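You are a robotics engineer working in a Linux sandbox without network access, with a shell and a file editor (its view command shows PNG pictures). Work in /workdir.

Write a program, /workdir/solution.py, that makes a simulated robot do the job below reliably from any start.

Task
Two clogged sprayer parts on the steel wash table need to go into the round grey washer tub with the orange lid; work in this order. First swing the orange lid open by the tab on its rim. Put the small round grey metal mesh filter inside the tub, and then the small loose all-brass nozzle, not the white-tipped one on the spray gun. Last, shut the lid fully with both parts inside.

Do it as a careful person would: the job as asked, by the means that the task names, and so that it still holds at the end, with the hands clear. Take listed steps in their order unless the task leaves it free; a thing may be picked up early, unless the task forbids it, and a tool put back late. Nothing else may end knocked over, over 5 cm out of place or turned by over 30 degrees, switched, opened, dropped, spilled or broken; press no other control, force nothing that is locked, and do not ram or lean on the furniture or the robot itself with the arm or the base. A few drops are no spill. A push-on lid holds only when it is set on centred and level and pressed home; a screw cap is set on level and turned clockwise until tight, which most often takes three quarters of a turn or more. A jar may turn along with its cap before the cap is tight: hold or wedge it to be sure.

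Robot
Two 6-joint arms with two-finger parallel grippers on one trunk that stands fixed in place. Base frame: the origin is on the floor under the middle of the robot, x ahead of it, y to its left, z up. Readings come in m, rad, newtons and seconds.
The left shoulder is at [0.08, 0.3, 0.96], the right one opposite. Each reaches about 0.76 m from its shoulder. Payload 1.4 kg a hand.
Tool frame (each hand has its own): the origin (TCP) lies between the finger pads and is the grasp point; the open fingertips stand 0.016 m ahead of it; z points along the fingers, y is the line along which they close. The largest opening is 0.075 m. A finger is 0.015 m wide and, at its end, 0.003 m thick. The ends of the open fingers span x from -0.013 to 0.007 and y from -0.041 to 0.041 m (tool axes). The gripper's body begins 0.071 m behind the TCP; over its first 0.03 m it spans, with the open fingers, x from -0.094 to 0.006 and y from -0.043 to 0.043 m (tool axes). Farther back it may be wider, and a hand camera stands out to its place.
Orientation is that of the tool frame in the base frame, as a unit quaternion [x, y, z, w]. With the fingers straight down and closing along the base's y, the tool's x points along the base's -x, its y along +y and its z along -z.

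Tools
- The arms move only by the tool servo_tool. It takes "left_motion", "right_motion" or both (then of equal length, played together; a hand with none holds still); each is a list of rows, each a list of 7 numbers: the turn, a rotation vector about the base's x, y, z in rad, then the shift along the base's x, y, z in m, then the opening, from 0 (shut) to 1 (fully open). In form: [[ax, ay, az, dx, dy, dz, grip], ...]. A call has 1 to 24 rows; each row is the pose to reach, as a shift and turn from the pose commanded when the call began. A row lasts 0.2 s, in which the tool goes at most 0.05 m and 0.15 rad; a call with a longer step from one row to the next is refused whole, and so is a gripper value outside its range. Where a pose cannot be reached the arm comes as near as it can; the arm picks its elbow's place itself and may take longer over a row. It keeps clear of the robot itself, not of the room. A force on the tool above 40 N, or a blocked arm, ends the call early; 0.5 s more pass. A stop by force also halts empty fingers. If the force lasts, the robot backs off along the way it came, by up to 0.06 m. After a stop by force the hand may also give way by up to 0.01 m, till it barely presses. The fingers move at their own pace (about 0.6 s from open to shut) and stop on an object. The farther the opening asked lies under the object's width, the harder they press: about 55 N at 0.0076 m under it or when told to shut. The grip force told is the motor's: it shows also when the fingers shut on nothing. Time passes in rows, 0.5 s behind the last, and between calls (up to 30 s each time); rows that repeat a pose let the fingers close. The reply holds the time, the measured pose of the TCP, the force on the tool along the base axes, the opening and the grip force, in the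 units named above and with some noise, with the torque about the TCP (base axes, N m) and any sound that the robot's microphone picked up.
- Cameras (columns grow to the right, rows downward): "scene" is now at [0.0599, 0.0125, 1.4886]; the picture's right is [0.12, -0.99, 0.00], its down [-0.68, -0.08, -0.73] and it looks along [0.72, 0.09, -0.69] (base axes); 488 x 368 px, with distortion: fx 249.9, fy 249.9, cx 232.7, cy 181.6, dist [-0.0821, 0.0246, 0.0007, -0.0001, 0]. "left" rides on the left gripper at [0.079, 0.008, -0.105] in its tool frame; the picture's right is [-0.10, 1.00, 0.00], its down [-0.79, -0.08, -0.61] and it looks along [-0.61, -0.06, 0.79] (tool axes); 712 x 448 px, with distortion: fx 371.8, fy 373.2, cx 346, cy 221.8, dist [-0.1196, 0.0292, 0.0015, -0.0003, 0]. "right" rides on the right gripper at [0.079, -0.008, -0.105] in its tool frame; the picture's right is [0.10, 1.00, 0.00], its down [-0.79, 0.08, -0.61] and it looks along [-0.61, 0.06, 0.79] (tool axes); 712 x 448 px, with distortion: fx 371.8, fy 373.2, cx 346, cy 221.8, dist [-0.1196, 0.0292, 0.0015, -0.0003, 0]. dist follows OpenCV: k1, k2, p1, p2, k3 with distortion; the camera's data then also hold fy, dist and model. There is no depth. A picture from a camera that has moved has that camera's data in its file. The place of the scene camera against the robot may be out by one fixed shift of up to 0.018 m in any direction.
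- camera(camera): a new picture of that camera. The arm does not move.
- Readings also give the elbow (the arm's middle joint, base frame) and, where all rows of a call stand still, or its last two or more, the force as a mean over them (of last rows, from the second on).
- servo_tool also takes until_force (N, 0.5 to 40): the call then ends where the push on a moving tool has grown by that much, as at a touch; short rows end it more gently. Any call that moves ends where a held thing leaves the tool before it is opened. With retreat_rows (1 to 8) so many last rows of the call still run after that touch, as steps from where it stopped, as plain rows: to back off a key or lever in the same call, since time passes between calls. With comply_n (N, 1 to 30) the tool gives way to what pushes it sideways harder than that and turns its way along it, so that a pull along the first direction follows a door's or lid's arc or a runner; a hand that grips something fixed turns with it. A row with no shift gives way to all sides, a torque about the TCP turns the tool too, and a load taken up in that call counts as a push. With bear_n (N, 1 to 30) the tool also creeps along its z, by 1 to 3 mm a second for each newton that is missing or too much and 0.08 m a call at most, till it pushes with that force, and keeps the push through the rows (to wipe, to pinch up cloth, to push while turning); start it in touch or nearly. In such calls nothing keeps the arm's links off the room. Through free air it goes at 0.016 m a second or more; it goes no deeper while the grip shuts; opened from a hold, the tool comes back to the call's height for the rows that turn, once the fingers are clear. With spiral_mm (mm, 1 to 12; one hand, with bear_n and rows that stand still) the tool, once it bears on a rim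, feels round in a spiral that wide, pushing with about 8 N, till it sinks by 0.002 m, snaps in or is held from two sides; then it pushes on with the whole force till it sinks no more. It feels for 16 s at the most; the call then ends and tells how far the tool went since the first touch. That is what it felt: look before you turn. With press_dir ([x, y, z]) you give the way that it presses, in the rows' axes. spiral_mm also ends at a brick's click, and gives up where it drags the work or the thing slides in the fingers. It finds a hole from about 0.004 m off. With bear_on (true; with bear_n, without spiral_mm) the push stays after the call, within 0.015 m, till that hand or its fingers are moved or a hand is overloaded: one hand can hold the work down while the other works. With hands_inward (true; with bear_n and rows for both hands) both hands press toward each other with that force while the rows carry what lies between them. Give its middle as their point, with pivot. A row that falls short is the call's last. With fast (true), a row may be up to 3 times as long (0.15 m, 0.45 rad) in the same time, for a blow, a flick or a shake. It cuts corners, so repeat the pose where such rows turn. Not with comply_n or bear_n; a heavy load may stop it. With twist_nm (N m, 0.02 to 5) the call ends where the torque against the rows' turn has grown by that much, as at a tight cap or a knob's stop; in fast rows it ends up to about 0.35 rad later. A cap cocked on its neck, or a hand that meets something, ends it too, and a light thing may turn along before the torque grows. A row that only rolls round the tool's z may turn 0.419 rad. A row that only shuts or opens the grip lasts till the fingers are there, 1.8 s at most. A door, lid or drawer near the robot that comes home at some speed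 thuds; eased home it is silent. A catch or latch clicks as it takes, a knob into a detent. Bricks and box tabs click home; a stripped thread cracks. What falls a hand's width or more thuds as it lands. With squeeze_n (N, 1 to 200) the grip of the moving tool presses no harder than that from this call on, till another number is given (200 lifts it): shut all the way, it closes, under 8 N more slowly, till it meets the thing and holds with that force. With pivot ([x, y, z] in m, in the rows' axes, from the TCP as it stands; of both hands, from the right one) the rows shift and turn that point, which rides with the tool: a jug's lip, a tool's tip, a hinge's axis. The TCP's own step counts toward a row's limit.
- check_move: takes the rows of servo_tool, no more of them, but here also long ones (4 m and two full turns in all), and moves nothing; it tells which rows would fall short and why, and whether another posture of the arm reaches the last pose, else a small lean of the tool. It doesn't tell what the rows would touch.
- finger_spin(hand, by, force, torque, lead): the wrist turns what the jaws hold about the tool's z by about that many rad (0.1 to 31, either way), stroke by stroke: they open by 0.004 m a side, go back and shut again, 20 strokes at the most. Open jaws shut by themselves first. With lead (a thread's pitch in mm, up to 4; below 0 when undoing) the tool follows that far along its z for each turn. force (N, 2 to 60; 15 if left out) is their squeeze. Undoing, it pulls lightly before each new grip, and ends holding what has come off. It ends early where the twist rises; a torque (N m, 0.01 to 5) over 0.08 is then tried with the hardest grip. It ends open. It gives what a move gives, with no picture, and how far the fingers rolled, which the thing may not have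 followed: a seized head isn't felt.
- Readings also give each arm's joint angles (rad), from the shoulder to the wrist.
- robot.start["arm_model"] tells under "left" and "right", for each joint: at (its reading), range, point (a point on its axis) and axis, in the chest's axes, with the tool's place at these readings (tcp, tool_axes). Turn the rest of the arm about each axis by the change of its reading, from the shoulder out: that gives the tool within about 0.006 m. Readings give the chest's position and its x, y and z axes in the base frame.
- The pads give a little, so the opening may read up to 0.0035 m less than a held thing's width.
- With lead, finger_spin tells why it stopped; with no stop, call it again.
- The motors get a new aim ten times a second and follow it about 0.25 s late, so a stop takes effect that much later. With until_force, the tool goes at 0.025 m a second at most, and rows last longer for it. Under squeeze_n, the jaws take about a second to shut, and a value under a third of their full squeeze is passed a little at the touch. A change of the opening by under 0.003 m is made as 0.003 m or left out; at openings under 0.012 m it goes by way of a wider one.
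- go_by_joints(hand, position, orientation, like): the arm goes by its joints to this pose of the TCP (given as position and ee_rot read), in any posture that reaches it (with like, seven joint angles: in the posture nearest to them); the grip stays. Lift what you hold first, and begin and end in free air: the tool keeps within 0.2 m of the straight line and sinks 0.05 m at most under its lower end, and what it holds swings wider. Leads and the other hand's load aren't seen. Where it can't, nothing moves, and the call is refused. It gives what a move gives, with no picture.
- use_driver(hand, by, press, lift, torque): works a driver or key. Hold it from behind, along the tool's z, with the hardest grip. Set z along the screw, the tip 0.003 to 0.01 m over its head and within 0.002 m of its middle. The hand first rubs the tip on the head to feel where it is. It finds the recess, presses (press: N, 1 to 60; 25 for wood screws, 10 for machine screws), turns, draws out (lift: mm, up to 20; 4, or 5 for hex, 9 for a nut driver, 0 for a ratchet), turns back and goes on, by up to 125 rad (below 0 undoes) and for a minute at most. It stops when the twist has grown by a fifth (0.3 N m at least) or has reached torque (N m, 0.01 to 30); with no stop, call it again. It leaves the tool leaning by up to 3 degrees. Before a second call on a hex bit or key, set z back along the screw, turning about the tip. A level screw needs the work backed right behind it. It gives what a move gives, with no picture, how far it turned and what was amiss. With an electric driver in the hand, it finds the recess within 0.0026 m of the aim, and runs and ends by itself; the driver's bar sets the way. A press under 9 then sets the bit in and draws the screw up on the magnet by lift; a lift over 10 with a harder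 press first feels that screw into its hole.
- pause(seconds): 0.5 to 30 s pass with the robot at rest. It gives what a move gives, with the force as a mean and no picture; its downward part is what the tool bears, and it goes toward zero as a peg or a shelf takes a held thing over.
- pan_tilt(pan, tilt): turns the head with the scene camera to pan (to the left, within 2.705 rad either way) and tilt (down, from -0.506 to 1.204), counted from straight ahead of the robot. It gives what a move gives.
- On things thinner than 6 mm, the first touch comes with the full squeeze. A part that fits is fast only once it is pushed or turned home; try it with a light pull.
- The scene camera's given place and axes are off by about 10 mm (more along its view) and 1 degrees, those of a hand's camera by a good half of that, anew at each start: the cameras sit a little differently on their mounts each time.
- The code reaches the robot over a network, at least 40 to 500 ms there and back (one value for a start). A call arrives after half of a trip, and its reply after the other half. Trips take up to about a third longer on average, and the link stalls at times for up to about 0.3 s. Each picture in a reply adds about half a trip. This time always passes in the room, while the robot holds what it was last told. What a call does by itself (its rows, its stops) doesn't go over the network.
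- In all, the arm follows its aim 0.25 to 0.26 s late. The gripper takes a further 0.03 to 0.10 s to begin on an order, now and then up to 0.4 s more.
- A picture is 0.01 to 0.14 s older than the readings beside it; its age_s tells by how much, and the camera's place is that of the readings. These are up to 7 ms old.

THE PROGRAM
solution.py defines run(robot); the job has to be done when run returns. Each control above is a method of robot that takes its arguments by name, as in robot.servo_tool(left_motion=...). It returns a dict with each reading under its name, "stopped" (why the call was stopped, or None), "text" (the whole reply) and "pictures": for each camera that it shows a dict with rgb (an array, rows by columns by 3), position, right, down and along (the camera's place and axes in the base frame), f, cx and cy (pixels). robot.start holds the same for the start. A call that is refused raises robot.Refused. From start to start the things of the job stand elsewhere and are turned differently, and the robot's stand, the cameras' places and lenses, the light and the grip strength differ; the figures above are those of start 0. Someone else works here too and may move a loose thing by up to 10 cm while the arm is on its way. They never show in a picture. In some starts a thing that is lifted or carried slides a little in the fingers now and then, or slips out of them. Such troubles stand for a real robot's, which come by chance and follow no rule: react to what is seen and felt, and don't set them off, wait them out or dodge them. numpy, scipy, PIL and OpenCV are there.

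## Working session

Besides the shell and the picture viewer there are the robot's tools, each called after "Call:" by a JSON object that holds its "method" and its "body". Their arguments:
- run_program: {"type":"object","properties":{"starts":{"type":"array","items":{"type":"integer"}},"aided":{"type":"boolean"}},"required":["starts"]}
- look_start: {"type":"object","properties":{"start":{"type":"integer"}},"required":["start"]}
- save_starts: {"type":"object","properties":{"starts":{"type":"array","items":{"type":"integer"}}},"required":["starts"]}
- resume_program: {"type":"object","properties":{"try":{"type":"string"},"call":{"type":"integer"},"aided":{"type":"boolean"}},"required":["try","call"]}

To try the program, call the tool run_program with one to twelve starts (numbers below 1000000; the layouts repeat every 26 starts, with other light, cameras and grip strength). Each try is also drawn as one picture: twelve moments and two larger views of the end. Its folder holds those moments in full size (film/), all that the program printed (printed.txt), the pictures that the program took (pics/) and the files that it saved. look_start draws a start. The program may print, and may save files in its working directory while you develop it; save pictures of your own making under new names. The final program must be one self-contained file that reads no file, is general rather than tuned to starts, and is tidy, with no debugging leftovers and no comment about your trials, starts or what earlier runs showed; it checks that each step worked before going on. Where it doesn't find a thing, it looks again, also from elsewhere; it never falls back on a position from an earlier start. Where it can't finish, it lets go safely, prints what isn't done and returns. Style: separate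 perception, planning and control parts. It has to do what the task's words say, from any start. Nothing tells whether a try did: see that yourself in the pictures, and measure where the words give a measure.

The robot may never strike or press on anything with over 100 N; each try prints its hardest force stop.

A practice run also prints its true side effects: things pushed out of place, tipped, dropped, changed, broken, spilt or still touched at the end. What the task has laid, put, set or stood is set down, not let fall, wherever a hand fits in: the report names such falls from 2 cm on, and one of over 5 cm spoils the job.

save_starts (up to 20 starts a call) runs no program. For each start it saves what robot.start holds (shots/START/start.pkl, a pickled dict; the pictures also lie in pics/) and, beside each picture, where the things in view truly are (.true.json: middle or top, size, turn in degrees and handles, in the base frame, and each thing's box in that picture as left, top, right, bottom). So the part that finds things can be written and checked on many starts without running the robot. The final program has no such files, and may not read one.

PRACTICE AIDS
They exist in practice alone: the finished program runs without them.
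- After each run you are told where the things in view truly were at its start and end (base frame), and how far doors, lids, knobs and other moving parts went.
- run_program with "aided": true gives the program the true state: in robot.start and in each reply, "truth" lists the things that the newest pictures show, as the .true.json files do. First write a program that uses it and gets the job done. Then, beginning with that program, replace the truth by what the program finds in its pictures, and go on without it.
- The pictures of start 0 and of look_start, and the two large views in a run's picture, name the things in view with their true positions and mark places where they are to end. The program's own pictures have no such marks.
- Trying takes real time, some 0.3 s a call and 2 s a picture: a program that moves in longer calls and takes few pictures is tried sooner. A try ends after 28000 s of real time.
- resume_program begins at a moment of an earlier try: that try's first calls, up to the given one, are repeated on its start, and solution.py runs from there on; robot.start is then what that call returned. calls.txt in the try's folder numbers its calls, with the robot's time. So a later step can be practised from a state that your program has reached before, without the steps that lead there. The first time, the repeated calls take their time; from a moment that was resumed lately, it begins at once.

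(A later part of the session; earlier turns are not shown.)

```bash
cd /workdir && ls && wc -l src/*.py dev/*.py && for s in 3 6 1; do echo "=== $s"; cat runs/012_start$s/notes.txt; ls runs/012_start$s/pics; done
```

```text
dev
pics
runs
sheet.py
shots
solution.py
src
start0
summ.py
zoom.py
    90 src/control.py
   258 src/geometry.py
   178 src/job.py
   321 src/perception.py
   296 src/planning.py
    10 dev/base.py
    41 dev/body.py
    58 dev/cal.py
    36 dev/cal2.py
    16 dev/chk.py
    44 dev/exp1.py
    68 dev/exp2.py
    65 dev/exp3.py
    38 dev/exp4.py
    55 dev/exp5.py
    50 dev/exp6.py
    27 dev/exp7.py
   123 dev/explib.py
    47 dev/fing.py
    55 dev/fit0.py
     4 dev/fit0p.py
    20 dev/grid.py
   113 dev/kin.py
    14 dev/lay.py
    13 dev/mont.py
    28 dev/ov.py
    19 dev/rep3.py
     5 dev/rep4.py
    19 dev/t_bel.py
    39 dev/t_flick.py
    26 dev/t_flick2.py
    42 dev/t_flick3.py
    13 dev/t_kin.py
    24 dev/t_place.py
    14 dev/t_stroke.py
     8 dev/v1.py
    17 dev/v2.py
    16 dev/v3.py
    48 dev/wrap.py
  2358 total
=== 3
  8    lid scene True [118 118   1  74] angle 0.0+-0.1 true [ 0.561 -0.017 99.751 -0.   ] err [-1.   3.5  0.4]
 10    lid left True [89 95  5 43] angle 0.0+-0.1 true [ 0.561 -0.017 99.751 -0.   ] err [12.8  1.5  0.3]
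 12    lid left True [ 97 103   1  11] angle 0.0+-0.1 true [ 0.561 -0.017 99.751 -0.   ] err [13.4  1.2  0.3]
 15    lid right True [70 71  2 37] angle 0.0+-0.1 true [ 0.561 -0.017 99.751 -0.   ] err [10.2  2.2 -0.3]
 17    lid right True [ 96 100   2  12] angle 0.0+-0.1 true [ 0.561 -0.017 99.751 -0.   ] err [ 7.7  0.6 -0.4]
 17 flick left 0.14294900972261437 [0.23981174 0.00633837] [ 0.31 -0.95  0.  ]
 21    lid left True [57 69  1 15] angle 0.0+-0.1 true [ 0.561 -0.017 99.751 -0.   ] err [ 8.6 -0.1 -0.8]
 24    lid left True [33 49  2 10] angle 0.0+-0.1 true [ 0.561 -0.017 99.751 -0.   ] err [ 8.6 -0.9 -0.7]
 28 miss 0.0017685483546381604 height 0.06
 31    lid left True [36 44  2 49] angle -0.3+-0.4 true [  0.56   -0.018 100.415  -0.   ] err [11.4 -3.5 -1.4]
 32    lid scene True [104 104   2   4] angle -0.3+-0.3 true [  0.56   -0.018 100.415  -0.   ] err [ 9.6 -1.4 -1. ]
 33 miss 0.0019770628693149884 height 0.075
 36    lid left True [34 48  1 49] angle 0.1+-0.4 true [  0.558  -0.017 101.542   0.   ] err [14.  -4.4 -2. ]
 37    lid scene True [104 104   3   4] angle -0.2+-0.3 true [  0.558  -0.017 101.542   0.   ] err [10.1 -2.2 -1.8]
 40 miss 0.000948941508289373 height 0.09
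 43    lid left False [31 59  3 49] angle 2.9+-8.6 true [  0.558  -0.017 101.542   9.001] err [10.1 -2.2 -1.8]
 44    lid scene True [102 102   1   8] angle 8.6+-0.9 true [  0.558  -0.017 101.542   9.001] err [ 8.8 -1.8 -1.6]
 44 open left 1 3.494543373676554 88.0
 48    lid left False [34 59  3 12] angle 8.6+-0.9 true [  0.558  -0.017 101.542   8.301] err [ 8.8 -1.8 -1.6]
 52    lid left False [21 45  4 16] angle 8.6+-0.9 true [  0.558  -0.017 101.542   8.301] err [ 8.8 -1.8 -1.6]
 62 trim [ 0.01   0.013 -0.017  0.001  0.002 -0.005] 0.015619238526305543
 64    lid left True [37 47  2 42] angle 87.1+-1.0 true [  0.558  -0.017 101.542  88.106] err [ 9.7  1.5 -1.9]
 66    lid scene True [95 97  4  4] angle 87.4+-0.5 true [  0.558  -0.017 101.542  88.106] err [10.2  0.1 -1.7]
 68    lid left False [] angle 87.4+-0.5 true [  0.558  -0.017 101.542  88.106] err [10.2  0.1 -1.7]
 70    lid left True [49 63  6 13] angle 87.9+-0.4 true [  0.558  -0.017 101.542  88.106] err [11.   0.  -1.6]
 73    lid left True [59 71  4  8] angle 88.1+-0.4 true [  0.558  -0.017 101.542  88.106] err [10.9  0.5 -1.4]
 77    lid right False [16 17  5 26] angle 88.1+-0.4 true [  0.558  -0.017 101.542  88.106] err [10.9  0.5 -1.4]
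 79    lid right True [56 65  6 11] angle 88.0+-0.3 true [  0.558  -0.017 101.542  88.106] err [ 7.9 -1.2 -1.7]
 81    lid right True [66 74  3  8] angle 88.2+-0.3 true [  0.558  -0.017 101.542  88.106] err [ 7.7 -1.5 -1.6]
 81 shut right -1 2.271971815018274 2.5 [ 0.23956306 -0.00792788] [ 0.46  0.66 -0.6 ]
 84    lid right True [34 52  4 11] angle 88.2+-0.3 true [  0.558  -0.017 101.542  88.106] err [ 7.3 -2.3 -1.6]
 88    lid right True [58 58  5 11] angle 88.2+-0.2 true [  0.558  -0.017 101.542  88.106] err [ 8.  -1.8 -1.4]
101    lid scene False [17 17  0  5] angle 2.5+-2.9 true [  0.558  -0.017 101.542   2.6  ] err [ 8.  -1.8 -1.4]
101 mm per N [-3.2611799  -2.60065851 -9.65904773]
102 press 10 0
103    lid scene False [15 15  0  5] angle 2.5+-2.9 true [  0.558  -0.017 101.542   2.3  ] err [ 8.  -1.8 -1.4]
104    ! ['heard: click']
104 press 15 1
105    lid scene False [16 16  0  5] angle 2.5+-2.9 true [  0.558  -0.017 101.542  -0.   ] err [ 8.  -1.8 -1.4]
107    lid right True [30 30  4 53] angle 1.0+-0.7 true [  0.558  -0.017 101.542  -0.   ] err [ 1.4 -3.6 -0.5]
109    lid scene True [118 118   2   4] angle 1.2+-0.5 true [  0.558  -0.017 101.542  -0.   ] err [ 4.3 -4.8  0.1]
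000_left.json
000_left.png
000_right.json
000_right.png
000_scene.json
000_scene.png
003_left.json
003_left.png
007_right.json
007_right.png
009_scene.json
009_scene.png
011_left.json
011_left.png
014_left.json
014_left.png
018_right.json
018_right.png
020_right.json
020_right.png
026_left.json
026_left.png
029_left.json
029_left.png
037_left.json
037_left.png
038_scene.json
038_scene.png
042_left.json
042_left.png
043_scene.json
043_scene.png
050_left.json
050_left.png
051_scene.json
051_scene.png
056_left.json
056_left.png
061_left.json
061_left.png
075_left.json
075_left.png
078_scene.json
078_scene.png
080_left.json
080_left.png
083_left.json
083_left.png
087_left.json
087_left.png
093_right.json
093_right.png
096_right.json
096_right.png
098_right.json
098_right.png
102_right.json
102_right.png
106_right.json
106_right.png
122_scene.json
122_scene.png
124_scene.json
124_scene.png
126_scene.json
126_scene.png
128_right.json
128_right.png
130_scene.json
130_scene.png
=== 6
  8    lid scene True [114 114   3  89] angle 0.0+-0.1 true [   0.523    0.021 -150.622   -0.   ] err [ 1.9 -0.8  0.6]
 10    lid left True [67 67  2 44] angle 0.0+-0.1 true [   0.523    0.021 -150.622   -0.   ] err [3.8 3.2 0.8]
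 12    lid left True [79 83  3 17] angle 0.0+-0.1 true [   0.523    0.021 -150.622   -0.   ] err [5.4 6.1 0.6]
 15    lid right True [75 81  1 31] angle 0.0+-0.1 true [   0.523    0.021 -150.622   -0.   ] err [4.  3.2 0.3]
 17    lid right True [79 79  3 15] angle 0.0+-0.1 true [   0.523    0.021 -150.622   -0.   ] err [5.3 3.  0.6]
 17 flick right 0.271512792637433 [0.23961307 0.00315021] [ 0.84  0.51 -0.19]
 20    lid right True [56 67  2 16] angle 0.0+-0.1 true [   0.523    0.021 -150.622   -0.   ] err [7.2 4.  1. ]
 23    lid right True [54 67  1  9] angle 0.0+-0.1 true [   0.523    0.021 -150.622   -0.   ] err [8.1 4.5 1.1]
 26 miss 0.0010697077405551073 height 0.06
 29    lid right True [53 67  0 50] angle -0.0+-0.2 true [   0.523    0.021 -150.622    0.   ] err [8.8 3.9 1.4]
 30    lid scene True [94 94  0  4] angle 0.0+-0.2 true [   0.523    0.021 -150.622    0.   ] err [8.3 4.1 1.5]
 31 miss 0.001964764426184887 height 0.075
 34    lid right False [34 63  2 50] angle 2.9+-8.6 true [   0.523    0.021 -150.622    6.6  ] err [8.3 4.1 1.5]
 35    lid scene True [94 94  0  9] angle 6.7+-0.9 true [   0.523    0.021 -150.622    6.6  ] err [8.2 4.4 1. ]
 35 open right -1 4.419985396660563 88.0
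 39    lid right True [39 62  3 10] angle 5.9+-0.3 true [   0.523    0.021 -150.622    6.6  ] err [9.9 4.2 1.5]
 42    lid right True [56 68  7  8] angle 6.4+-0.2 true [   0.523    0.021 -150.622    6.6  ] err [8.6 3.7 1.4]
 54 trim [ 0.002  0.008 -0.025 -0.009 -0.009  0.009] 0.009283541812696063
 56    lid right True [33 38  5 29] angle 89.8+-0.8 true [   0.523    0.021 -150.622   88.407] err [9.1 0.2 0.3]
 58    lid scene True [96 96  4  4] angle 89.9+-0.6 true [   0.523    0.021 -150.622   88.407] err [5.8 0.2 1.4]
 60    lid left False [ 0  0  0 12] angle 89.9+-0.6 true [   0.523    0.021 -150.622   88.407] err [5.8 0.2 1.4]
 62    lid left True [67 69  5  9] angle 89.4+-0.4 true [   0.523    0.021 -150.622   88.407] err [5.3 3.6 1.2]
 64    lid left True [26 26  2 10] angle 89.2+-0.4 true [   0.523    0.021 -150.622   88.407] err [5.3 4.  1.2]
 67    lid right False [6 6 4 9] angle 89.2+-0.4 true [   0.523    0.021 -150.622   88.407] err [5.3 4.  1.2]
 69    lid right True [64 65  3 10] angle 89.0+-0.4 true [   0.523    0.021 -150.622   88.407] err [7.4 4.9 1.3]
 71    lid right True [46 56 11  9] angle 88.7+-0.3 true [   0.523    0.021 -150.622   88.407] err [7.5 4.9 1. ]
 71 shut left 1 8.237293073450012 2.5 [0.23824088 0.00517618] [-0.23 -0.56 -0.79]
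 75    lid left True [33 44  7 13] angle 88.6+-0.3 true [   0.523    0.021 -150.622   88.407] err [8.2 5.4 0.8]
 80    lid left False [26 58  2  9] angle 88.6+-0.3 true [   0.523    0.021 -150.622   88.407] err [8.2 5.4 0.8]
 92    lid scene True [34 34  0  5] angle 2.1+-0.7 true [   0.523    0.021 -150.622    2.1  ] err [8.3 5.5 0.7]
 92 mm per N [-1.70193694  2.57780137 -4.53913988]
 93    ! ['heard: click']
 93 press 10 1
 94    lid scene True [37 37  3  4] angle 1.3+-0.6 true [   0.523    0.021 -150.622   -0.   ] err [8.2 5.5 0.7]
 96    lid left True [36 49  5 44] angle -2.3+-0.6 true [   0.523    0.021 -150.622   -0.   ] err [1.8 3.3 2.1]
 98    lid scene True [115 115  11   4] angle -1.0+-0.4 true [   0.523    0.021 -150.622   -0.   ] err [7.8 6.7 1.4]
000_left.json
000_left.png
000_right.json
000_right.png
000_scene.json
000_scene.png
003_left.json
003_left.png
007_right.json
007_right.png
009_scene.json
009_scene.png
011_left.json
011_left.png
014_left.json
014_left.png
018_right.json
018_right.png
020_right.json
020_right.png
024_right.json
024_right.png
027_right.json
027_right.png
035_right.json
035_right.png
036_scene.json
036_scene.png
040_right.json
040_right.png
041_scene.json
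041_scene.png
046_right.json
046_right.png
050_right.json
050_right.png
067_right.json
067_right.png
070_scene.json
070_scene.png
072_left.json
072_left.png
075_left.json
075_left.png
077_left.json
077_left.png
081_right.json
081_right.png
084_right.json
084_right.png
086_right.json
086_right.png
092_left.json
092_left.png
097_left.json
097_left.png
112_scene.json
112_scene.png
114_scene.json
114_scene.png
116_left.json
116_left.png
118_scene.json
118_scene.png
=== 1
  8    lid scene True [117 118   1  72] angle 0.0+-0.1 true [ 0.523  0.067 15.71  -0.   ] err [-1.2  3.8 -0.2]
 10    lid left True [87 88  2 44] angle 0.0+-0.1 true [ 0.523  0.067 15.71  -0.   ] err [ 3.6 -1.8 -0.1]
 12    lid left True [89 95  3 12] angle 0.0+-0.1 true [ 0.523  0.067 15.71  -0.   ] err [ 7.9 -3.5  0.2]
 15    lid right True [84 86  2 37] angle -0.0+-0.1 true [ 0.523  0.067 15.71  -0.   ] err [ 7.9 -3.   0.5]
 17    lid right True [87 89  2 10] angle -0.0+-0.1 true [ 0.523  0.067 15.71  -0.   ] err [ 8.  -2.9  0.5]
 17 flick left 0.9882451904059926 [0.24299104 0.00451569] [ 0.24 -0.96  0.11]
 21    lid left True [21 32  5 24] angle -0.0+-0.1 true [ 0.523  0.067 15.71  -0.   ] err [ 9.9 -5.  -0. ]
 27    lid left False [ 9 19  1 13] angle -0.0+-0.1 true [ 0.523  0.067 15.71  -0.   ] err [ 9.9 -5.  -0. ]
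 29 miss 0.0014639854278944515 height 0.06
 32    lid left False [ 9 23  1 70] angle 2.9+-8.6 true [ 0.523  0.067 15.71   6.1  ] err [ 9.9 -5.  -0. ]
 33    lid scene True [97 97  0  8] angle 6.3+-1.2 true [ 0.523  0.067 15.71   6.1  ] err [ 9.3 -4.9 -0.2]
 33 open left 1 16.4701472752648 88.0
 37    lid left True [45 51  6 19] angle 5.7+-0.5 true [ 0.523  0.067 15.71   6.1  ] err [11.9 -6.7 -0.7]
 41    lid left True [35 53  3 12] angle 5.9+-0.4 true [ 0.523  0.067 15.71   6.1  ] err [12.4 -7.1 -0.5]
 53 trim [ 0.011 -0.021  0.006  0.    -0.026  0.014] 0.006261067106634204
 55    lid left True [29 33  1 41] angle 87.0+-0.8 true [ 0.523  0.067 15.71  87.606] err [13.6 -7.7  0.8]
 57    lid scene True [113 113   5   5] angle 86.8+-0.5 true [ 0.523  0.067 15.71  87.606] err [10.3 -7.1  0.4]
 59    lid left False [18 18  4 10] angle 86.8+-0.5 true [ 0.523  0.067 15.71  87.606] err [10.3 -7.1  0.4]
 61    lid left False [27 60  6  8] angle 86.8+-0.5 true [ 0.523  0.067 15.71  87.606] err [10.3 -7.1  0.4]
 63    lid left False [35 90 10  8] angle 86.8+-0.5 true [ 0.523  0.067 15.71  87.606] err [10.3 -7.1  0.4]
 66    lid right True [21 21  7 13] angle 87.4+-0.4 true [ 0.523  0.067 15.71  87.606] err [13.2 -3.6  0.3]
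 68    lid right True [65 68  1 11] angle 87.5+-0.4 true [ 0.523  0.067 15.71  87.606] err [13.3 -3.6  0.2]
 70    lid right True [73 82  5  8] angle 87.5+-0.3 true [ 0.523  0.067 15.71  87.606] err [12.9 -4.6  0.1]
 70 shut left -1 1.4219605557636799 2.5 [ 0.23939351 -0.00799253] [ 0.69 -0.4  -0.6 ]
 74    lid left True [54 59  4  9] angle 87.4+-0.2 true [ 0.523  0.067 15.71  87.606] err [12.1 -3.9  0.2]
 77    lid left True [42 64  4 10] angle 87.4+-0.2 true [ 0.523  0.067 15.71  87.606] err [12.1 -3.9  0.2]
 90    lid scene True [93 93  1  5] angle 2.3+-0.9 true [ 0.523  0.067 15.71   2.5  ] err [12.4 -4.3  0.1]
 90 mm per N [-3.51195837  1.54584067 -9.74387495]
 91 press 10 0
 92    lid scene True [94 94  0  4] angle 2.2+-0.7 true [ 0.523  0.067 15.71   2.2  ] err [12.4 -4.3  0.1]
 93    ! ['heard: click']
 93 press 15 1
 94    lid scene True [89 89  2  3] angle 1.7+-0.7 true [ 0.523  0.067 15.71  -0.   ] err [12.3 -4.4  0.1]
 96    lid left True [40 51  4 41] angle -0.6+-0.6 true [ 0.523  0.067 15.71  -0.   ] err [17.6 -5.1 -1.3]
 98    lid scene True [117 118   4   4] angle -0.4+-0.5 true [ 0.523  0.067 15.71  -0.   ] err [14.7 -4.4 -0.7]
000_left.json
000_left.png
000_right.json
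000_right.png
000_scene.json
000_scene.png
003_left.json
003_left.png
007_right.json
007_right.png
009_scene.json
009_scene.png
011_left.json
011_left.png
014_left.json
014_left.png
018_right.json
018_right.png
020_right.json
020_right.png
025_left.json
025_left.png
033_left.json
033_left.png
038_left.json
038_left.png
039_scene.json
039_scene.png
044_left.json
044_left.png
049_left.json
049_left.png
066_left.json
066_left.png
068_scene.json
068_scene.png
070_left.json
070_left.png
073_left.json
073_left.png
075_left.json
075_left.png
079_right.json
079_right.png
082_right.json
082_right.png
084_right.json
084_right.png
090_left.json
090_left.png
093_left.json
093_left.png
108_scene.json
108_scene.png
110_scene.json
110_scene.png
112_scene.json
112_scene.png
114_left.json
114_left.png
116_scene.json
116_scene.png
```

```bash
cd /workdir && cat src/geometry.py
```

```text
"""Open the washer tub, put the mesh filter and the brass nozzle inside, and shut the lid."""
import math

import cv2
import numpy as np
from scipy.ndimage import map_coordinates
from scipy.optimize import least_squares
from scipy.spatial.distance import cdist
from scipy.spatial.transform import Rotation


# ---------------------------------------------------------------------------
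# Geometry: the shapes of the robot and of the things
# ---------------------------------------------------------------------------

SIDES = ("left", "right")
UP = np.array([0.0, 0.0, 1.0])
TABLE = 0.80                # height of the table top
JAW = 0.075                 # widest opening of a gripper
TIP = 0.016                 # fingertips ahead of the TCP

TUB_FLOOR = 0.808
HINGE = 0.116               # hinge behind the tub's middle
HINGE_Z = 0.914
LID_RADIUS = 0.112
LID_UNDER, LID_TOP = -0.002, 0.008      # faces of the lid, from the hinge's plane
TAB_END = 0.254             # from the hinge
TAB_HALF = 0.022

FINGER = np.array([         # stations along a finger: z, least x, most x, thickness
    [0.016, -0.008, 0.003, 0.003], [0.008, -0.013, 0.007, 0.004], [0.0, -0.017, 0.007, 0.006],
    [-0.010, -0.024, 0.007, 0.008], [-0.020, -0.034, 0.008, 0.012], [-0.030, -0.048, 0.008, 0.016],
    [-0.040, -0.068, 0.009, 0.021], [-0.050, -0.094, 0.009, 0.025], [-0.060, -0.096, 0.009, 0.025]])


def unit(v):
    v = np.asarray(v, float)
    return v / np.linalg.norm(v, axis=-1, keepdims=True)


def turn(rotvec):
    return Rotation.from_rotvec(rotvec).as_matrix()


def rotvec_of(matrix):
    return Rotation.from_matrix(matrix).as_rotvec()


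def wrap(angle):
    return (angle + np.pi) % (2 * np.pi) - np.pi


def gap(*excess):
    """Distance to a body, from how far a point lies beyond each of its perpendicular bounds."""
    return np.sqrt(sum(np.maximum(e, 0) ** 2 for e in excess))


def finger_balls(stations=FINGER):
    """Balls (x, y, z, radius) that fill one finger whose pad lies in the plane y = 0."""
    balls = []
    for z, low, high, thick in stations:
        r = thick / 2
        count = max(int((high - low) / max(thick, 0.008)) + 1, 2)
        balls += [(x, r, min(z, TIP - r), r) for x in np.linspace(low + r, high - r, count)]
    return np.array(balls)


def hand_balls(side, width):
    """Balls in the tool frame for the +y finger, the -y finger and the rest of a hand."""
    finger = finger_balls() + [0, width / 2, 0, 0]
    rails = [(x, y, -0.073, 0.014) for x in np.linspace(-0.082, -0.006, 4) for y in np.linspace(-0.036, 0.036, 4)]
    motor = [(-0.044, 0, z, 0.032) for z in (-0.105, -0.13, -0.155, -0.18)] + [(-0.082, 0, -0.097, 0.019)]
    stalk = [(x, 0, -0.12, 0.009) for x in (0.0, 0.02, 0.04, 0.06)]
    lens = [(0.086, 0.008 if side == "left" else -0.008, -0.115, 0.021)]
    return finger, finger * [1, -1, 1, 1], np.vstack([rails, motor, stalk, lens])


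class Arm:
    """Kinematics of one arm, from the robot's own arm model."""

    JOINTS = [0, 1, 3, 4, 5, 6]
    STIFFNESS = np.array([80.0, 80.0, 80.0, 10.0, 10.0, 10.0])

    def __init__(self, start, side):
        model = start["arm_model"][side]
        chest = np.array(start["chest position"], float)
        axes = np.array(start["chest axes"], float).T
        self.side = side
        self.at = np.array(model["at"], float)[self.JOINTS]
        self.limits = np.array(model["range"], float)[self.JOINTS]
        self.points = np.array(model["point"], float)[self.JOINTS] @ axes.T + chest
        self.axes = unit(np.array(model["axis"], float)[self.JOINTS] @ axes.T)
        self.tcp = axes @ np.array(model["tcp"], float) + chest
        self.tool = Rotation.from_matrix(axes @ np.array(model["tool_axes"], float).T).as_matrix()
        roll_axis = self.axes[5]
        self.wrist = self.points[5] + roll_axis * ((self.points[4] - self.points[5]) @ roll_axis)
        self.wrist_in_tool = self.tool.T @ (self.wrist - self.tcp)
        radial = np.cross(self.axes[1], UP)
        self.heading = math.atan2(radial[1], radial[0])
        flat = [complex((p - self.points[0]) @ radial, p[2]) for p in (*self.points[1:4], self.wrist)]
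        self.shoulder_flat = flat[0]
        self.links = np.diff(flat)
        self.signs = np.sign([self.axes[0][2], 1, 1, 1,
                              np.cross(self.axes[4], self.tool[:, 2]) @ self.axes[1],
                              roll_axis @ self.tool[:, 2]])
        self.swing_at = math.asin(self.tool[:, 2] @ self.axes[1])
        self.pitch_at = np.angle(complex(self.tool[:, 2] @ radial, self.tool[2, 2]))
        self.roll_at = math.atan2(self.tool[:, 0] @ self.axes[1], self.tool[:, 1] @ self.axes[1])
        self.link_balls = self._link_balls()

    def _link_balls(self):
        def row(a, b, count, radius):
            return np.c_[np.linspace(a, b, count), np.full(count, radius)]
        elbow, pitch = self.points[2:4]
        crook = elbow + 0.06 * np.cross(unit(pitch - elbow), self.axes[1])
        out = self.axes[4] * np.sign(self.axes[4] @ np.cross(self.wrist - pitch, self.axes[1]))
        return {2: row(crook, pitch, 7, 0.037),
                3: np.vstack([row(self.wrist + 0.055 * out, self.wrist + 0.078 * out, 2, 0.036),
                              row(pitch, self.wrist + 0.05 * out, 3, 0.034)])}

    def frames(self, q):
        """Turn and shift of every link against its place in the model, for joint rows q."""
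        q = np.atleast_2d(q)
        rot = np.broadcast_to(np.eye(3), (len(q), 3, 3))
        shift = np.zeros((len(q), 3))
        out = []
        for j in range(6):
            skew = np.cross(np.eye(3), self.axes[j])
            angle = (q[:, j] - self.at[j])[:, None, None]
            step = np.eye(3) + np.sin(angle) * skew + (1 - np.cos(angle)) * (skew @ skew)
            shift = shift + np.einsum("nij,nj->ni", rot, self.points[j] - step @ self.points[j])
            rot = rot @ step
            out.append((rot, shift))
        return out

    def forward(self, q):
        rot, shift = self.frames(q)[5]
        pos, rot = rot @ self.tcp + shift, rot @ self.tool
        return (pos[0], rot[0]) if np.ndim(q) == 1 else (pos, rot)

    def inverse(self, pos, rot):
        """Joint rows for tool poses, and how far (rad) each stays from a limit; below 0 is out of reach."""
        single = np.ndim(pos) == 1 and np.ndim(rot) == 2
        rot = np.reshape(rot, (-1, 3, 3))
        wrist = np.reshape(pos, (-1, 3)) + rot @ self.wrist_in_tool
        rot = np.broadcast_to(rot, (len(wrist), 3, 3))
        rel = wrist - self.points[0]
        heading = np.arctan2(rel[:, 1], rel[:, 0])
        radial = np.stack([np.cos(heading), np.sin(heading), 0 * heading], 1)
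        side = np.einsum("ni,nij->nj", np.cross(UP, radial), rot)
        swing = np.arcsin(np.clip(side[:, 2], -1, 1))
        pitch = np.arctan2(rot[:, 2, 2], np.einsum("ni,ni->n", rot[:, :, 2], radial))
        tip = wrap(pitch - self.pitch_at)
        span = (np.hypot(rel[:, 0], rel[:, 1]) + 1j * wrist[:, 2]
                - self.links[2] * np.exp(1j * tip) - self.shoulder_flat)
        a, b = np.abs(self.links[:2])
        cosine = (np.abs(span) ** 2 - a * a - b * b) / (2 * a * b)
        bend = np.arccos(np.clip(cosine, -1, 1))
        upper = np.angle(span) + np.arctan2(b * np.sin(bend), a + b * np.cos(bend))
        d_upper = wrap(upper - np.angle(self.links[0]))
        d_fore = wrap(upper - bend - np.angle(self.links[1]))
        roll = np.arctan2(side[:, 0], side[:, 1])
        q = self.at + self.signs * np.stack([
            wrap(heading - self.heading), -d_upper, d_upper - d_fore, d_fore - tip,
            swing - self.swing_at, wrap(roll - self.roll_at)], 1)
        slack = np.minimum(q - self.limits[:, 0], self.limits[:, 1] - q).min(1)
        slack = np.minimum(slack, np.minimum(bend / 2 - 0.05, 3 * (1 - cosine)))
        return (q[0], slack[0]) if single else (q, slack)

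    def jacobian(self, q):
        """Tool speed (shift, then turn) for each joint's speed."""
        tcp = self.forward(q)[0]
        columns = []
        for (rot, shift), point, axis in zip(self.frames(q), self.points, self.axes):
            axis = rot[0] @ axis
            columns.append(np.r_[np.cross(axis, tcp - rot[0] @ point - shift[0]), axis])
        return np.array(columns).T

    def balls(self, q, hand):
        """Middles (rows, balls, 3) and radii of the given hand balls, then of the wrist and forearm."""
        frames = self.frames(q)
        on_hand = np.c_[hand[:, :3] @ self.tool.T + self.tcp, hand[:, 3]]
        groups = [(5, on_hand), *self.link_balls.items()]
        middles = [b[:, :3] @ frames[link][0].transpose(0, 2, 1) + frames[link][1][:, None] for link, b in groups]
        return np.concatenate(middles, 1).astype(np.float32), np.concatenate([b[:, 3] for _, b in groups])


class Tub:
    """Where the tub stands. The lid's axes run from the hinge to the tab, along the hinge, and out of its top."""

    def __init__(self, x, y, heading):
        self.middle = np.array([x, y, 0.0])
        self.axes = turn(UP * heading)
        self.pivot = self.middle - HINGE * self.axes[:, 0] + HINGE_Z * UP

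    def lid_axes(self, angle):
        return self.axes @ turn([0, -angle, 0])

    def to_lid(self, points, angle):
        return (points - self.pivot.astype(points.dtype)) @ self.lid_axes(angle).astype(points.dtype)

    def from_lid(self, points, angle):
        return np.asarray(points) @ self.lid_axes(angle).T + self.pivot

    @staticmethod
    def outline_gap(s, b):
        """Distance from the lid's outline, in its plane."""
        disc = np.hypot(s - HINGE, b) - LID_RADIUS
        return np.minimum(gap(disc), gap(s - TAB_END, HINGE - s, np.abs(b) - TAB_HALF))

    def body_gap(self, points):
        a, b, z = np.moveaxis((points - self.middle.astype(points.dtype)) @ self.axes.astype(points.dtype), -1, 0)
        r = np.hypot(a, b)
        wall = gap(np.abs(r - 0.1015 - 0.06 * (z - 0.81)) - 0.003, z - 0.912)
        foot = np.minimum(gap(r - 0.117, z - TUB_FLOOR), gap(np.abs(r - 0.108) - 0.009, z - 0.818))
        block = gap(np.abs(a + 0.114) - 0.009, np.abs(b) - 0.03, np.abs(z - 0.897) - 0.016)
        return np.minimum(np.minimum(wall, foot), block)

    def lid_gaps(self, points, angle):
        """Distances to the lid's plate, and to the wheel under it and the crank on it."""
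        s, b, h = np.moveaxis(self.to_lid(points, angle), -1, 0)
        r = np.hypot(s - HINGE, b)
        plate = gap(self.outline_gap(s, b), LID_UNDER - h, h - LID_TOP)
        wheel = gap(r - 0.06, -0.085 - h, h)
        crank = np.minimum(gap(np.abs(s - HINGE) - 0.014, -0.014 - b, b - 0.08, -h, h - 0.026),
                           gap(np.hypot(s - HINGE, b - 0.068) - 0.010, -h, h - 0.072))
        return plate, np.minimum(wheel, crank)


class Room:
    """Everything that the arms have to keep clear of."""

    CLUTTER = 0.04          # the tools that lie on the table are lower than this

    def __init__(self, tub, foamer):
        self.tub = tub
        self.foamer = foamer

    def fixed_gap(self, points, bare=None):
        """Distance to all but the lid. Round the point bare, only the table itself counts below."""
        x, y, z = np.moveaxis(points, -1, 0)
        open_table = np.hypot(x - float(self.tub.middle[0]), y - float(self.tub.middle[1])) < 0.16
        if bare is not None:
            open_table |= np.hypot(x - float(bare[0]), y - float(bare[1])) < 0.09
        below = z - TABLE - np.where(open_table, np.float32(0), np.float32(self.CLUTTER))
        dx, dy = x - float(self.foamer[0]), y - float(self.foamer[1])
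        r = np.hypot(dx, dy)
        bottle = np.minimum(gap(r - 0.074, z - 1.0), gap(r - 0.03, z - 1.15))
        head = gap(np.abs(dx) - 0.025, np.abs(dy) - 0.125, z - 1.07, 0.92 - z)
        back = np.minimum(0.07 - dx, gap(-0.09 - dx, dy + 0.15, z - 0.98))
        shelf = gap(-0.10 - dx, 1.3 - z)
        trunk = gap(x - 0.16, np.abs(y) - 0.16)
        return np.minimum.reduce([below, bottle, head, back, shelf, trunk, self.tub.body_gap(points)])

    def gaps(self, points, angle, bare=None):
        """Distances to the lid's plate, and to everything else."""
        plate, fittings = self.tub.lid_gaps(points, angle)
        return plate, np.minimum(fittings, self.fixed_gap(points, bare))
```

```bash
cd /workdir && cat src/perception.py
```

```text
# ---------------------------------------------------------------------------
# Perception: cameras, the lid, the parts, and the errors of the arms' readings
# ---------------------------------------------------------------------------

FINGER_OUTLINE = np.array([     # a finger's silhouette near its tip: x, y from the pad, z
    [-0.0255, 0.0, -0.0107], [-0.0194, 0.0, -0.0007], [-0.0051, 0.0, 0.0162], [0.0042, 0.0007, 0.0184],
    [0.0052, 0.0032, 0.0185], [0.0052, 0.0061, 0.0023], [0.0052, 0.0074, -0.0055], [0.0052, 0.0109, -0.0167]])


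def sample(image, pixels):
    return map_coordinates(image, [pixels[..., 1], pixels[..., 0]], order=1, mode="nearest")


def box_grid(half_sizes, counts):
    axes = [np.linspace(-half, half, count) for half, count in zip(half_sizes, counts)]
    return np.stack(np.meshgrid(*axes), -1).reshape(-1, len(axes))


class Camera:
    """A lens at a place; axes holds the picture's right, its down and the line of sight as columns."""

    def __init__(self, picture, place=None, axes=None):
        self.picture = picture
        self.place = np.array(picture["position"], float) if place is None else place
        given = np.stack([picture["right"], picture["down"], picture["along"]], 1)
        self.axes = Rotation.from_matrix(given).as_matrix() if axes is None else axes
        self.focal = np.array([picture["f"], picture.get("fy", picture["f"])], float)
        self.centre = np.array([picture["cx"], picture["cy"]], float)
        self.distortion = np.array(picture.get("dist", np.zeros(5)), float)
        self.size = np.array(picture["rgb"].shape[1::-1])

    def pixels(self, points):
        local = (points - self.place) @ self.axes
        depth = np.maximum(local[..., 2], 0.01)
        x, y = np.clip(local[..., 0] / depth, -1.6, 1.6), np.clip(local[..., 1] / depth, -1.6, 1.6)
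        k1, k2, p1, p2, k3 = self.distortion
        r = x * x + y * y
        bulge = 1 + r * (k1 + r * (k2 + r * k3))
        bent = [x * bulge + 2 * p1 * x * y + p2 * (r + 2 * x * x), y * bulge + 2 * p2 * x * y + p1 * (r + 2 * y * y)]
        return np.stack(bent, -1) * self.focal + self.centre

    def rays(self, pixels):
        bent = (np.reshape(pixels, (-1, 1, 2)) - self.centre) / self.focal
        flat = cv2.undistortPoints(bent, np.eye(3), self.distortion).reshape(-1, 2)
        return unit(np.c_[flat, np.ones(len(flat))] @ self.axes.T)

    def on_plane(self, pixels, height):
        rays = self.rays(pixels)
        return self.place + rays * ((height - self.place[2]) / np.minimum(rays[:, 2], -1e-3))[:, None]

    def shows(self, pixels, border=2):
        return np.all((pixels >= border) & (pixels <= self.size - 1 - border), -1)


def lens_shift(cameras, width):
    """How far a hand's camera sits from its given place, told by the fingers in its pictures.

    The cameras are given in the tool frame, and so is the shift."""
    ends = list(zip(FINGER_OUTLINE, FINGER_OUTLINE[1:], (8, 8, 8, 3, 8, 8, 6)))
    points = np.vstack([np.linspace(a, b, n + 2)[1:-1] for a, b, n in ends]) + [0, width / 2, 0]
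    ahead = points + 1e-4 * np.vstack([np.tile(unit(b - a), (n, 1)) for a, b, n in ends])
    slopes = []
    for camera in cameras:
        light = cv2.GaussianBlur(np.log(camera.picture["rgb"].astype(np.float32).mean(2) + 15), (0, 0), 1.0)
        slopes.append([cv2.Sobel(light, cv2.CV_32F, 1, 0) / 8, cv2.Sobel(light, cv2.CV_32F, 0, 1) / 8])
    lens = cameras[0]

    def best_of(shifts):
        score = 0
        for mirror in (1, -1):
            flip = [1, mirror, 1]
            along = mirror * unit(lens.pixels(ahead * flip) - lens.pixels(points * flip))
            at = lens.pixels(points * flip - shifts[:, None]).astype(np.float32)
            for pair in slopes:
                gx, gy = (cv2.remap(slope, at, None, cv2.INTER_LINEAR) for slope in pair)
                rise = gx * along[:, 1] - gy * along[:, 0]
                rise = np.where(rise > 0, rise, -0.5 * rise)
                score = score + (rise / (rise + 0.06)).mean(1)
        return shifts[np.argmax(score)]

    rough = best_of(box_grid([0.017, 0.015, 0.028], [29, 25, 23]) @ lens.axes.T)
    return best_of(rough + box_grid([0.0015, 0.0015, 0.003], [11, 11, 11]) @ lens.axes.T)


def orange_mask(rgb):
    """The lid's pixels, cut off at half the strength of its colour."""
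    r, g, b = np.moveaxis(cv2.GaussianBlur(rgb.astype(np.float32), (0, 0), 0.6), -1, 0)
    strength = np.minimum(g - b, 0.8 * (r - g))
    core = ((strength > 0.16 * r) & (r - b > 0.55 * r) & (strength > 12)).astype(np.uint8)
    core = cv2.morphologyEx(core, cv2.MORPH_OPEN, np.ones((2, 2), np.uint8))
    near = np.ones((5, 5), np.uint8)
    typical = cv2.blur(strength * core, (7, 7)) / np.maximum(cv2.blur(core.astype(np.float32), (7, 7)), 1e-3)
    return (cv2.dilate(core, near) > 0) & (strength > 0.5 * typical)


def signed_distance(mask):
    """Pixels to the mask's edge, above zero outside it."""
    mask = mask.astype(np.uint8)
    outside = cv2.distanceTransform(1 - mask, cv2.DIST_L2, 5)
    inside = cv2.distanceTransform(mask, cv2.DIST_L2, 5)
    return cv2.GaussianBlur(np.where(mask > 0, 0.5 - inside, outside - 0.5).astype(float), (0, 0), 0.7)


def lid_outline():
    """Points round the lid in its own plane, and their outward normals."""
    start = math.asin(TAB_HALF / LID_RADIUS)
    round_ = np.linspace(start + 0.05, 2 * np.pi - start - 0.05, 90)
    rim = np.c_[np.cos(round_), np.sin(round_)]
    side = np.linspace(HINGE + LID_RADIUS + 0.002, TAB_END - 0.003, 8)
    end = np.linspace(0.003 - TAB_HALF, TAB_HALF - 0.003, 12)
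    points = np.vstack([rim * LID_RADIUS + [HINGE, 0], np.c_[side, 0 * side + TAB_HALF],
                        np.c_[side, 0 * side - TAB_HALF], np.c_[0 * end + TAB_END, end]])
    return points, np.vstack([rim, np.tile([0, 1], (8, 1)), np.tile([0, -1], (8, 1)), np.tile([1, 0], (12, 1))])


OUTLINE, OUTLINE_NORMALS = lid_outline()


def lid_silhouette(tub, angle, eye):
    """The points of the lid's rim that bound it as seen from eye."""
    local = tub.to_lid(eye, angle)
    facing = np.einsum("ij,ij->i", local[:2] - OUTLINE, OUTLINE_NORMALS) > 0
    above = local[2] > (LID_UNDER + LID_TOP) / 2
    return tub.from_lid(np.c_[OUTLINE, np.where(facing == above, LID_UNDER, LID_TOP)], angle)


def hidden(points, eye, balls):
    """Which points lie behind one of the balls (x, y, z, radius)."""
    far = np.linalg.norm(points - eye, axis=1)
    rel = balls[:, :3] - eye
    along = ((points - eye) / far[:, None]) @ rel.T
    beside = (rel ** 2).sum(1) - along ** 2
    return np.any((beside < balls[:, 3] ** 2) & (along > 0) & (along < far[:, None]), 1)


class LidFit:
    """Lays the lid's outline on its edge in one picture.

    The unknowns are the tub's x, y and heading, the lid's angle, the camera's shift and turn,
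    and by how many pixels the mask is too wide."""

    def __init__(self, camera, blockers):
        self.camera, self.blockers = camera, blockers
        self.mask = orange_mask(camera.picture["rgb"])
        self.field = None

    def moved(self, guess):
        return Camera(self.camera.picture, self.camera.place + guess[4:7], turn(guess[7:10]) @ self.camera.axes)

    def focus(self, guess, margin):
        """Keeps the orange patches that lie near the expected lid; tells whether there are any."""
        pixels = self.moved(guess).pixels(lid_silhouette(Tub(*guess[:3]), guess[3], self.camera.place))
        region = cv2.fillConvexPoly(np.zeros(self.mask.shape, np.uint8), cv2.convexHull(pixels.astype(np.int32)), 1)
        region = cv2.distanceTransform(1 - region, cv2.DIST_L2, 3) <= margin
        count, labels, stats, _ = cv2.connectedComponentsWithStats(self.mask.astype(np.uint8))
        inside = np.bincount(labels[region], minlength=count) * (np.arange(count) > 0)
        if inside.max() < 40:
            return False
        kept = np.isin(labels, np.nonzero(inside >= max(10, 0.03 * inside.max()))[0]).astype(np.uint8)
        rims = cv2.findContours(kept, cv2.RETR_EXTERNAL, cv2.CHAIN_APPROX_NONE)[0]
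        self.field = signed_distance(cv2.drawContours(kept, rims, -1, 1, -1))
        return True

    def visible(self, guess):
        tub, camera = Tub(*guess[:3]), self.moved(guess)
        points = lid_silhouette(tub, guess[3], camera.place)
        sight = points[:, None] + unit(camera.place - points)[:, None] * np.arange(0.012, 0.2, 0.005)[:, None]
        covered = np.minimum(tub.lid_gaps(sight, guess[3])[1], tub.body_gap(sight)).min(1) < 0.001
        return camera.shows(camera.pixels(points), 4) & ~covered & ~hidden(points, self.camera.place, self.blockers)

    def misses(self, guess, seen):
        points = lid_silhouette(Tub(*guess[:3]), guess[3], self.camera.place)[seen]
        return sample(self.field, self.moved(guess).pixels(points)) + guess[10]

    def badness(self, guess, tolerance):
        """The mean of a bounded miss over the outline; what can't be seen counts as half wrong."""
        seen = self.visible(guess)
        miss = (self.misses(guess, seen) / tolerance) ** 2
        return (np.sum(miss / (1 + miss)) + 0.5 * np.sum(~seen)) / len(seen)

    def solve(self, guess, mean, spread, tolerances):
        """The likeliest unknowns, their covariance, and the misses of the outline's visible points."""
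        root = np.linalg.cholesky(spread)
        white = np.linalg.solve(root, guess - mean)
        for tolerance in tolerances:
            seen = self.visible(mean + root @ white)

            def errors(w):
                miss = self.misses(mean + root @ w, seen) / tolerance
                return np.r_[0.7 * np.sign(miss) * np.sqrt(np.log1p(miss ** 2)), w]
            result = least_squares(errors, white, max_nfev=12, ftol=1e-3)
            white = result.x
        guess = mean + root @ white
        return guess, root @ np.linalg.inv(result.jac.T @ result.jac) @ root.T, self.misses(guess, seen)


class Belief:
    """A Gaussian estimate of the tub, the lid's angle, the scene camera's error and the arms' errors.

    An arm's error is an offset and a slope for each joint, and a small turn of its camera."""

    SCENE = slice(4, 10)
    HANDS = {"left": slice(10, 25), "right": slice(25, 40)}

    def __init__(self, arms):
        self.arms = arms
        hand = np.r_[0.012, 0.03, 0.03, 0.03, 0.03, 0.045, np.full(6, 0.013), np.full(3, 0.01)]
        self.mean = np.zeros(40)
        self.spread = np.diag(np.r_[0.1, 0.1, 2.0, 0.002, np.full(3, 0.015), np.full(3, 0.018), hand, hand] ** 2)
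        self.mounts = {}

    @property
    def tub(self):
        return Tub(*self.mean[:3])

    @property
    def angle(self):
        return float(self.mean[3])

    def doubt(self, place=0.0, heading=0.0, angle=0.0):
        """Allows for the tub or its lid having moved by about so much."""
        self.spread[:4, :4] += np.diag(np.square([place, place, heading, angle]))

    def expect_angle(self, angle, doubt):
        self.spread[3, :] = self.spread[:, 3] = 0
        self.mean[3], self.spread[3, 3] = angle, doubt ** 2

    def joint_error(self, side, q):
        error = self.mean[self.HANDS[side]]
        return error[:6] + error[6:12] * (q - self.arms[side].at)

    def true_joints(self, side, read):
        return read + self.joint_error(side, read)

    def read_joints(self, side, true):
        return true - self.joint_error(side, true - self.joint_error(side, true))

    def camera(self, name, picture):
        """The camera as it truly stood, how the state moves it (shift, turn), and the covariance of the rest."""
        given = Camera(picture)
        moves = np.zeros((6, len(self.mean)))
        if name == "scene":
            moves[:, self.SCENE] = np.eye(6)
            error = self.mean[self.SCENE]
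            return Camera(picture, given.place + error[:3], turn(error[3:]) @ given.axes), moves, 1e-7 * np.eye(6)
        arm, (lens, axes, shift) = self.arms[name], self.mounts[name]
        rot = given.axes @ axes.T
        read = arm.inverse(given.place - rot @ lens, rot)[0]
        pos, rot = arm.forward(self.true_joints(name, read))
        tilt = turn(self.mean[self.HANDS[name]][12:])
        tips = np.array([0.0, 0.0, TIP])
        offset = rot @ (tips + tilt @ (lens + shift - tips))
        speed = arm.jacobian(read)
        speed[:3] += np.cross(speed[3:].T, offset).T
        about_tips = np.vstack([np.cross(rot.T, offset - rot @ tips).T, rot])
        moves[:, self.HANDS[name]] = np.hstack([speed, speed * (read - arm.at), about_tips])
        return Camera(picture, pos + offset, rot @ tilt @ axes), moves, 0.0025 ** 2 * speed @ speed.T + 1e-7 * np.eye(6)

    def observe_lid(self, name, picture, blockers):
        """Takes in one picture of the lid; tells whether the lid was found in it."""
        camera, moves, noise = self.camera(name, picture)
        link = np.vstack([np.eye(4, len(self.mean)), moves, np.zeros(len(self.mean))])
        spread = link @ self.spread @ link.T
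        spread[4:10, 4:10] += noise
        spread[10, 10] = 0.4 ** 2
        mean = np.r_[self.mean[:4], np.zeros(7)]
        fit = LidFit(camera, blockers)
        blur = self._pixel_doubt(fit, mean, spread)
        if not fit.focus(mean, 2 * blur):
            return False
        tolerances = [t for t in (30, 10, 4) if t < blur] + [2, 1]
        results = [fit.solve(guess, mean, spread, tolerances) for guess in self._guesses(fit, mean, spread, blur)]
        guess, narrowed, misses = max(results, key=lambda result: np.sum(np.abs(result[2]) < 1.5))
        surprise = (guess - mean) @ np.linalg.solve(spread, guess - mean)
        fitting = np.sum(np.abs(misses) < 1.5)
        self.quality = (fitting, len(misses), surprise, blur)
        if fitting < max(20, 0.6 * len(misses)) or surprise > 60:
            return False
        gain = self.spread @ link.T @ np.linalg.inv(spread)
        self.mean += gain @ (guess - mean)
        self.spread -= gain @ (spread - narrowed) @ gain.T
        return True

    @staticmethod
    def _pixel_doubt(fit, mean, spread):
        """By how many pixels the lid's outline may lie off in the picture."""
        def drawn(guess):
            return fit.moved(guess).pixels(Tub(*guess[:3]).from_lid(np.c_[OUTLINE, 0 * OUTLINE[:, 0]][::9], guess[3]))
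        shifts = [(drawn(mean + 0.01 * column) - drawn(mean)) * 100 for column in np.linalg.cholesky(spread).T]
        return 3 + float(np.median(np.sqrt(np.sum(np.square(shifts), (0, 2)))))

    @staticmethod
    def _guesses(fit, mean, spread, blur):
        """Where to begin the fit: as expected, and at the best lid angle and heading where these are unsure."""
        guesses = [mean]
        if spread[3, 3] > 0.1 ** 2:
            scan = [np.r_[mean[:3], angle, mean[4:]] for angle in np.arange(0, 1.67, 0.06)]
            guesses.append(min(scan, key=lambda guess: fit.badness(guess, 0.012 * fit.camera.focal[0])))
        if spread[2, 2] > 0.04 ** 2:
            placed = fit.solve(guesses[-1], mean, spread, [t for t in (30, 10) if t < blur] + [4, 2])[0]
            swing = min(3 * math.sqrt(spread[2, 2]), math.pi)
            scan = [placed + offset * np.eye(11)[2] for offset in np.arange(-swing, swing, 0.04)]
            guesses.append(min(scan, key=lambda guess: fit.badness(guess, 1.5)))
        return guesses

    def find_tub(self, picture, blockers):
        """Looks for the lid anywhere on the table in a scene picture."""
        camera = self.camera("scene", picture)[0]
        count, labels, stats, middles = cv2.connectedComponentsWithStats(orange_mask(picture["rgb"]).astype(np.uint8))
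        tub = self.tub
        offset = tub.from_lid([HINGE, 0, LID_TOP], self.angle) - tub.middle
        places = camera.on_plane(middles, offset[2]) - offset
        on_table = (places[:, 0] > 0.25) & (places[:, 0] < 0.9) & (np.abs(places[:, 1]) < 0.5)
        areas = stats[:, cv2.CC_STAT_AREA] * on_table * (np.arange(count) > 0)
        if areas.max() < 100:
            return False
        self.mean[:2] = places[np.argmax(areas), :2]
        self.doubt(place=0.05, heading=0.3)
        return self.observe_lid("scene", picture, blockers)
```

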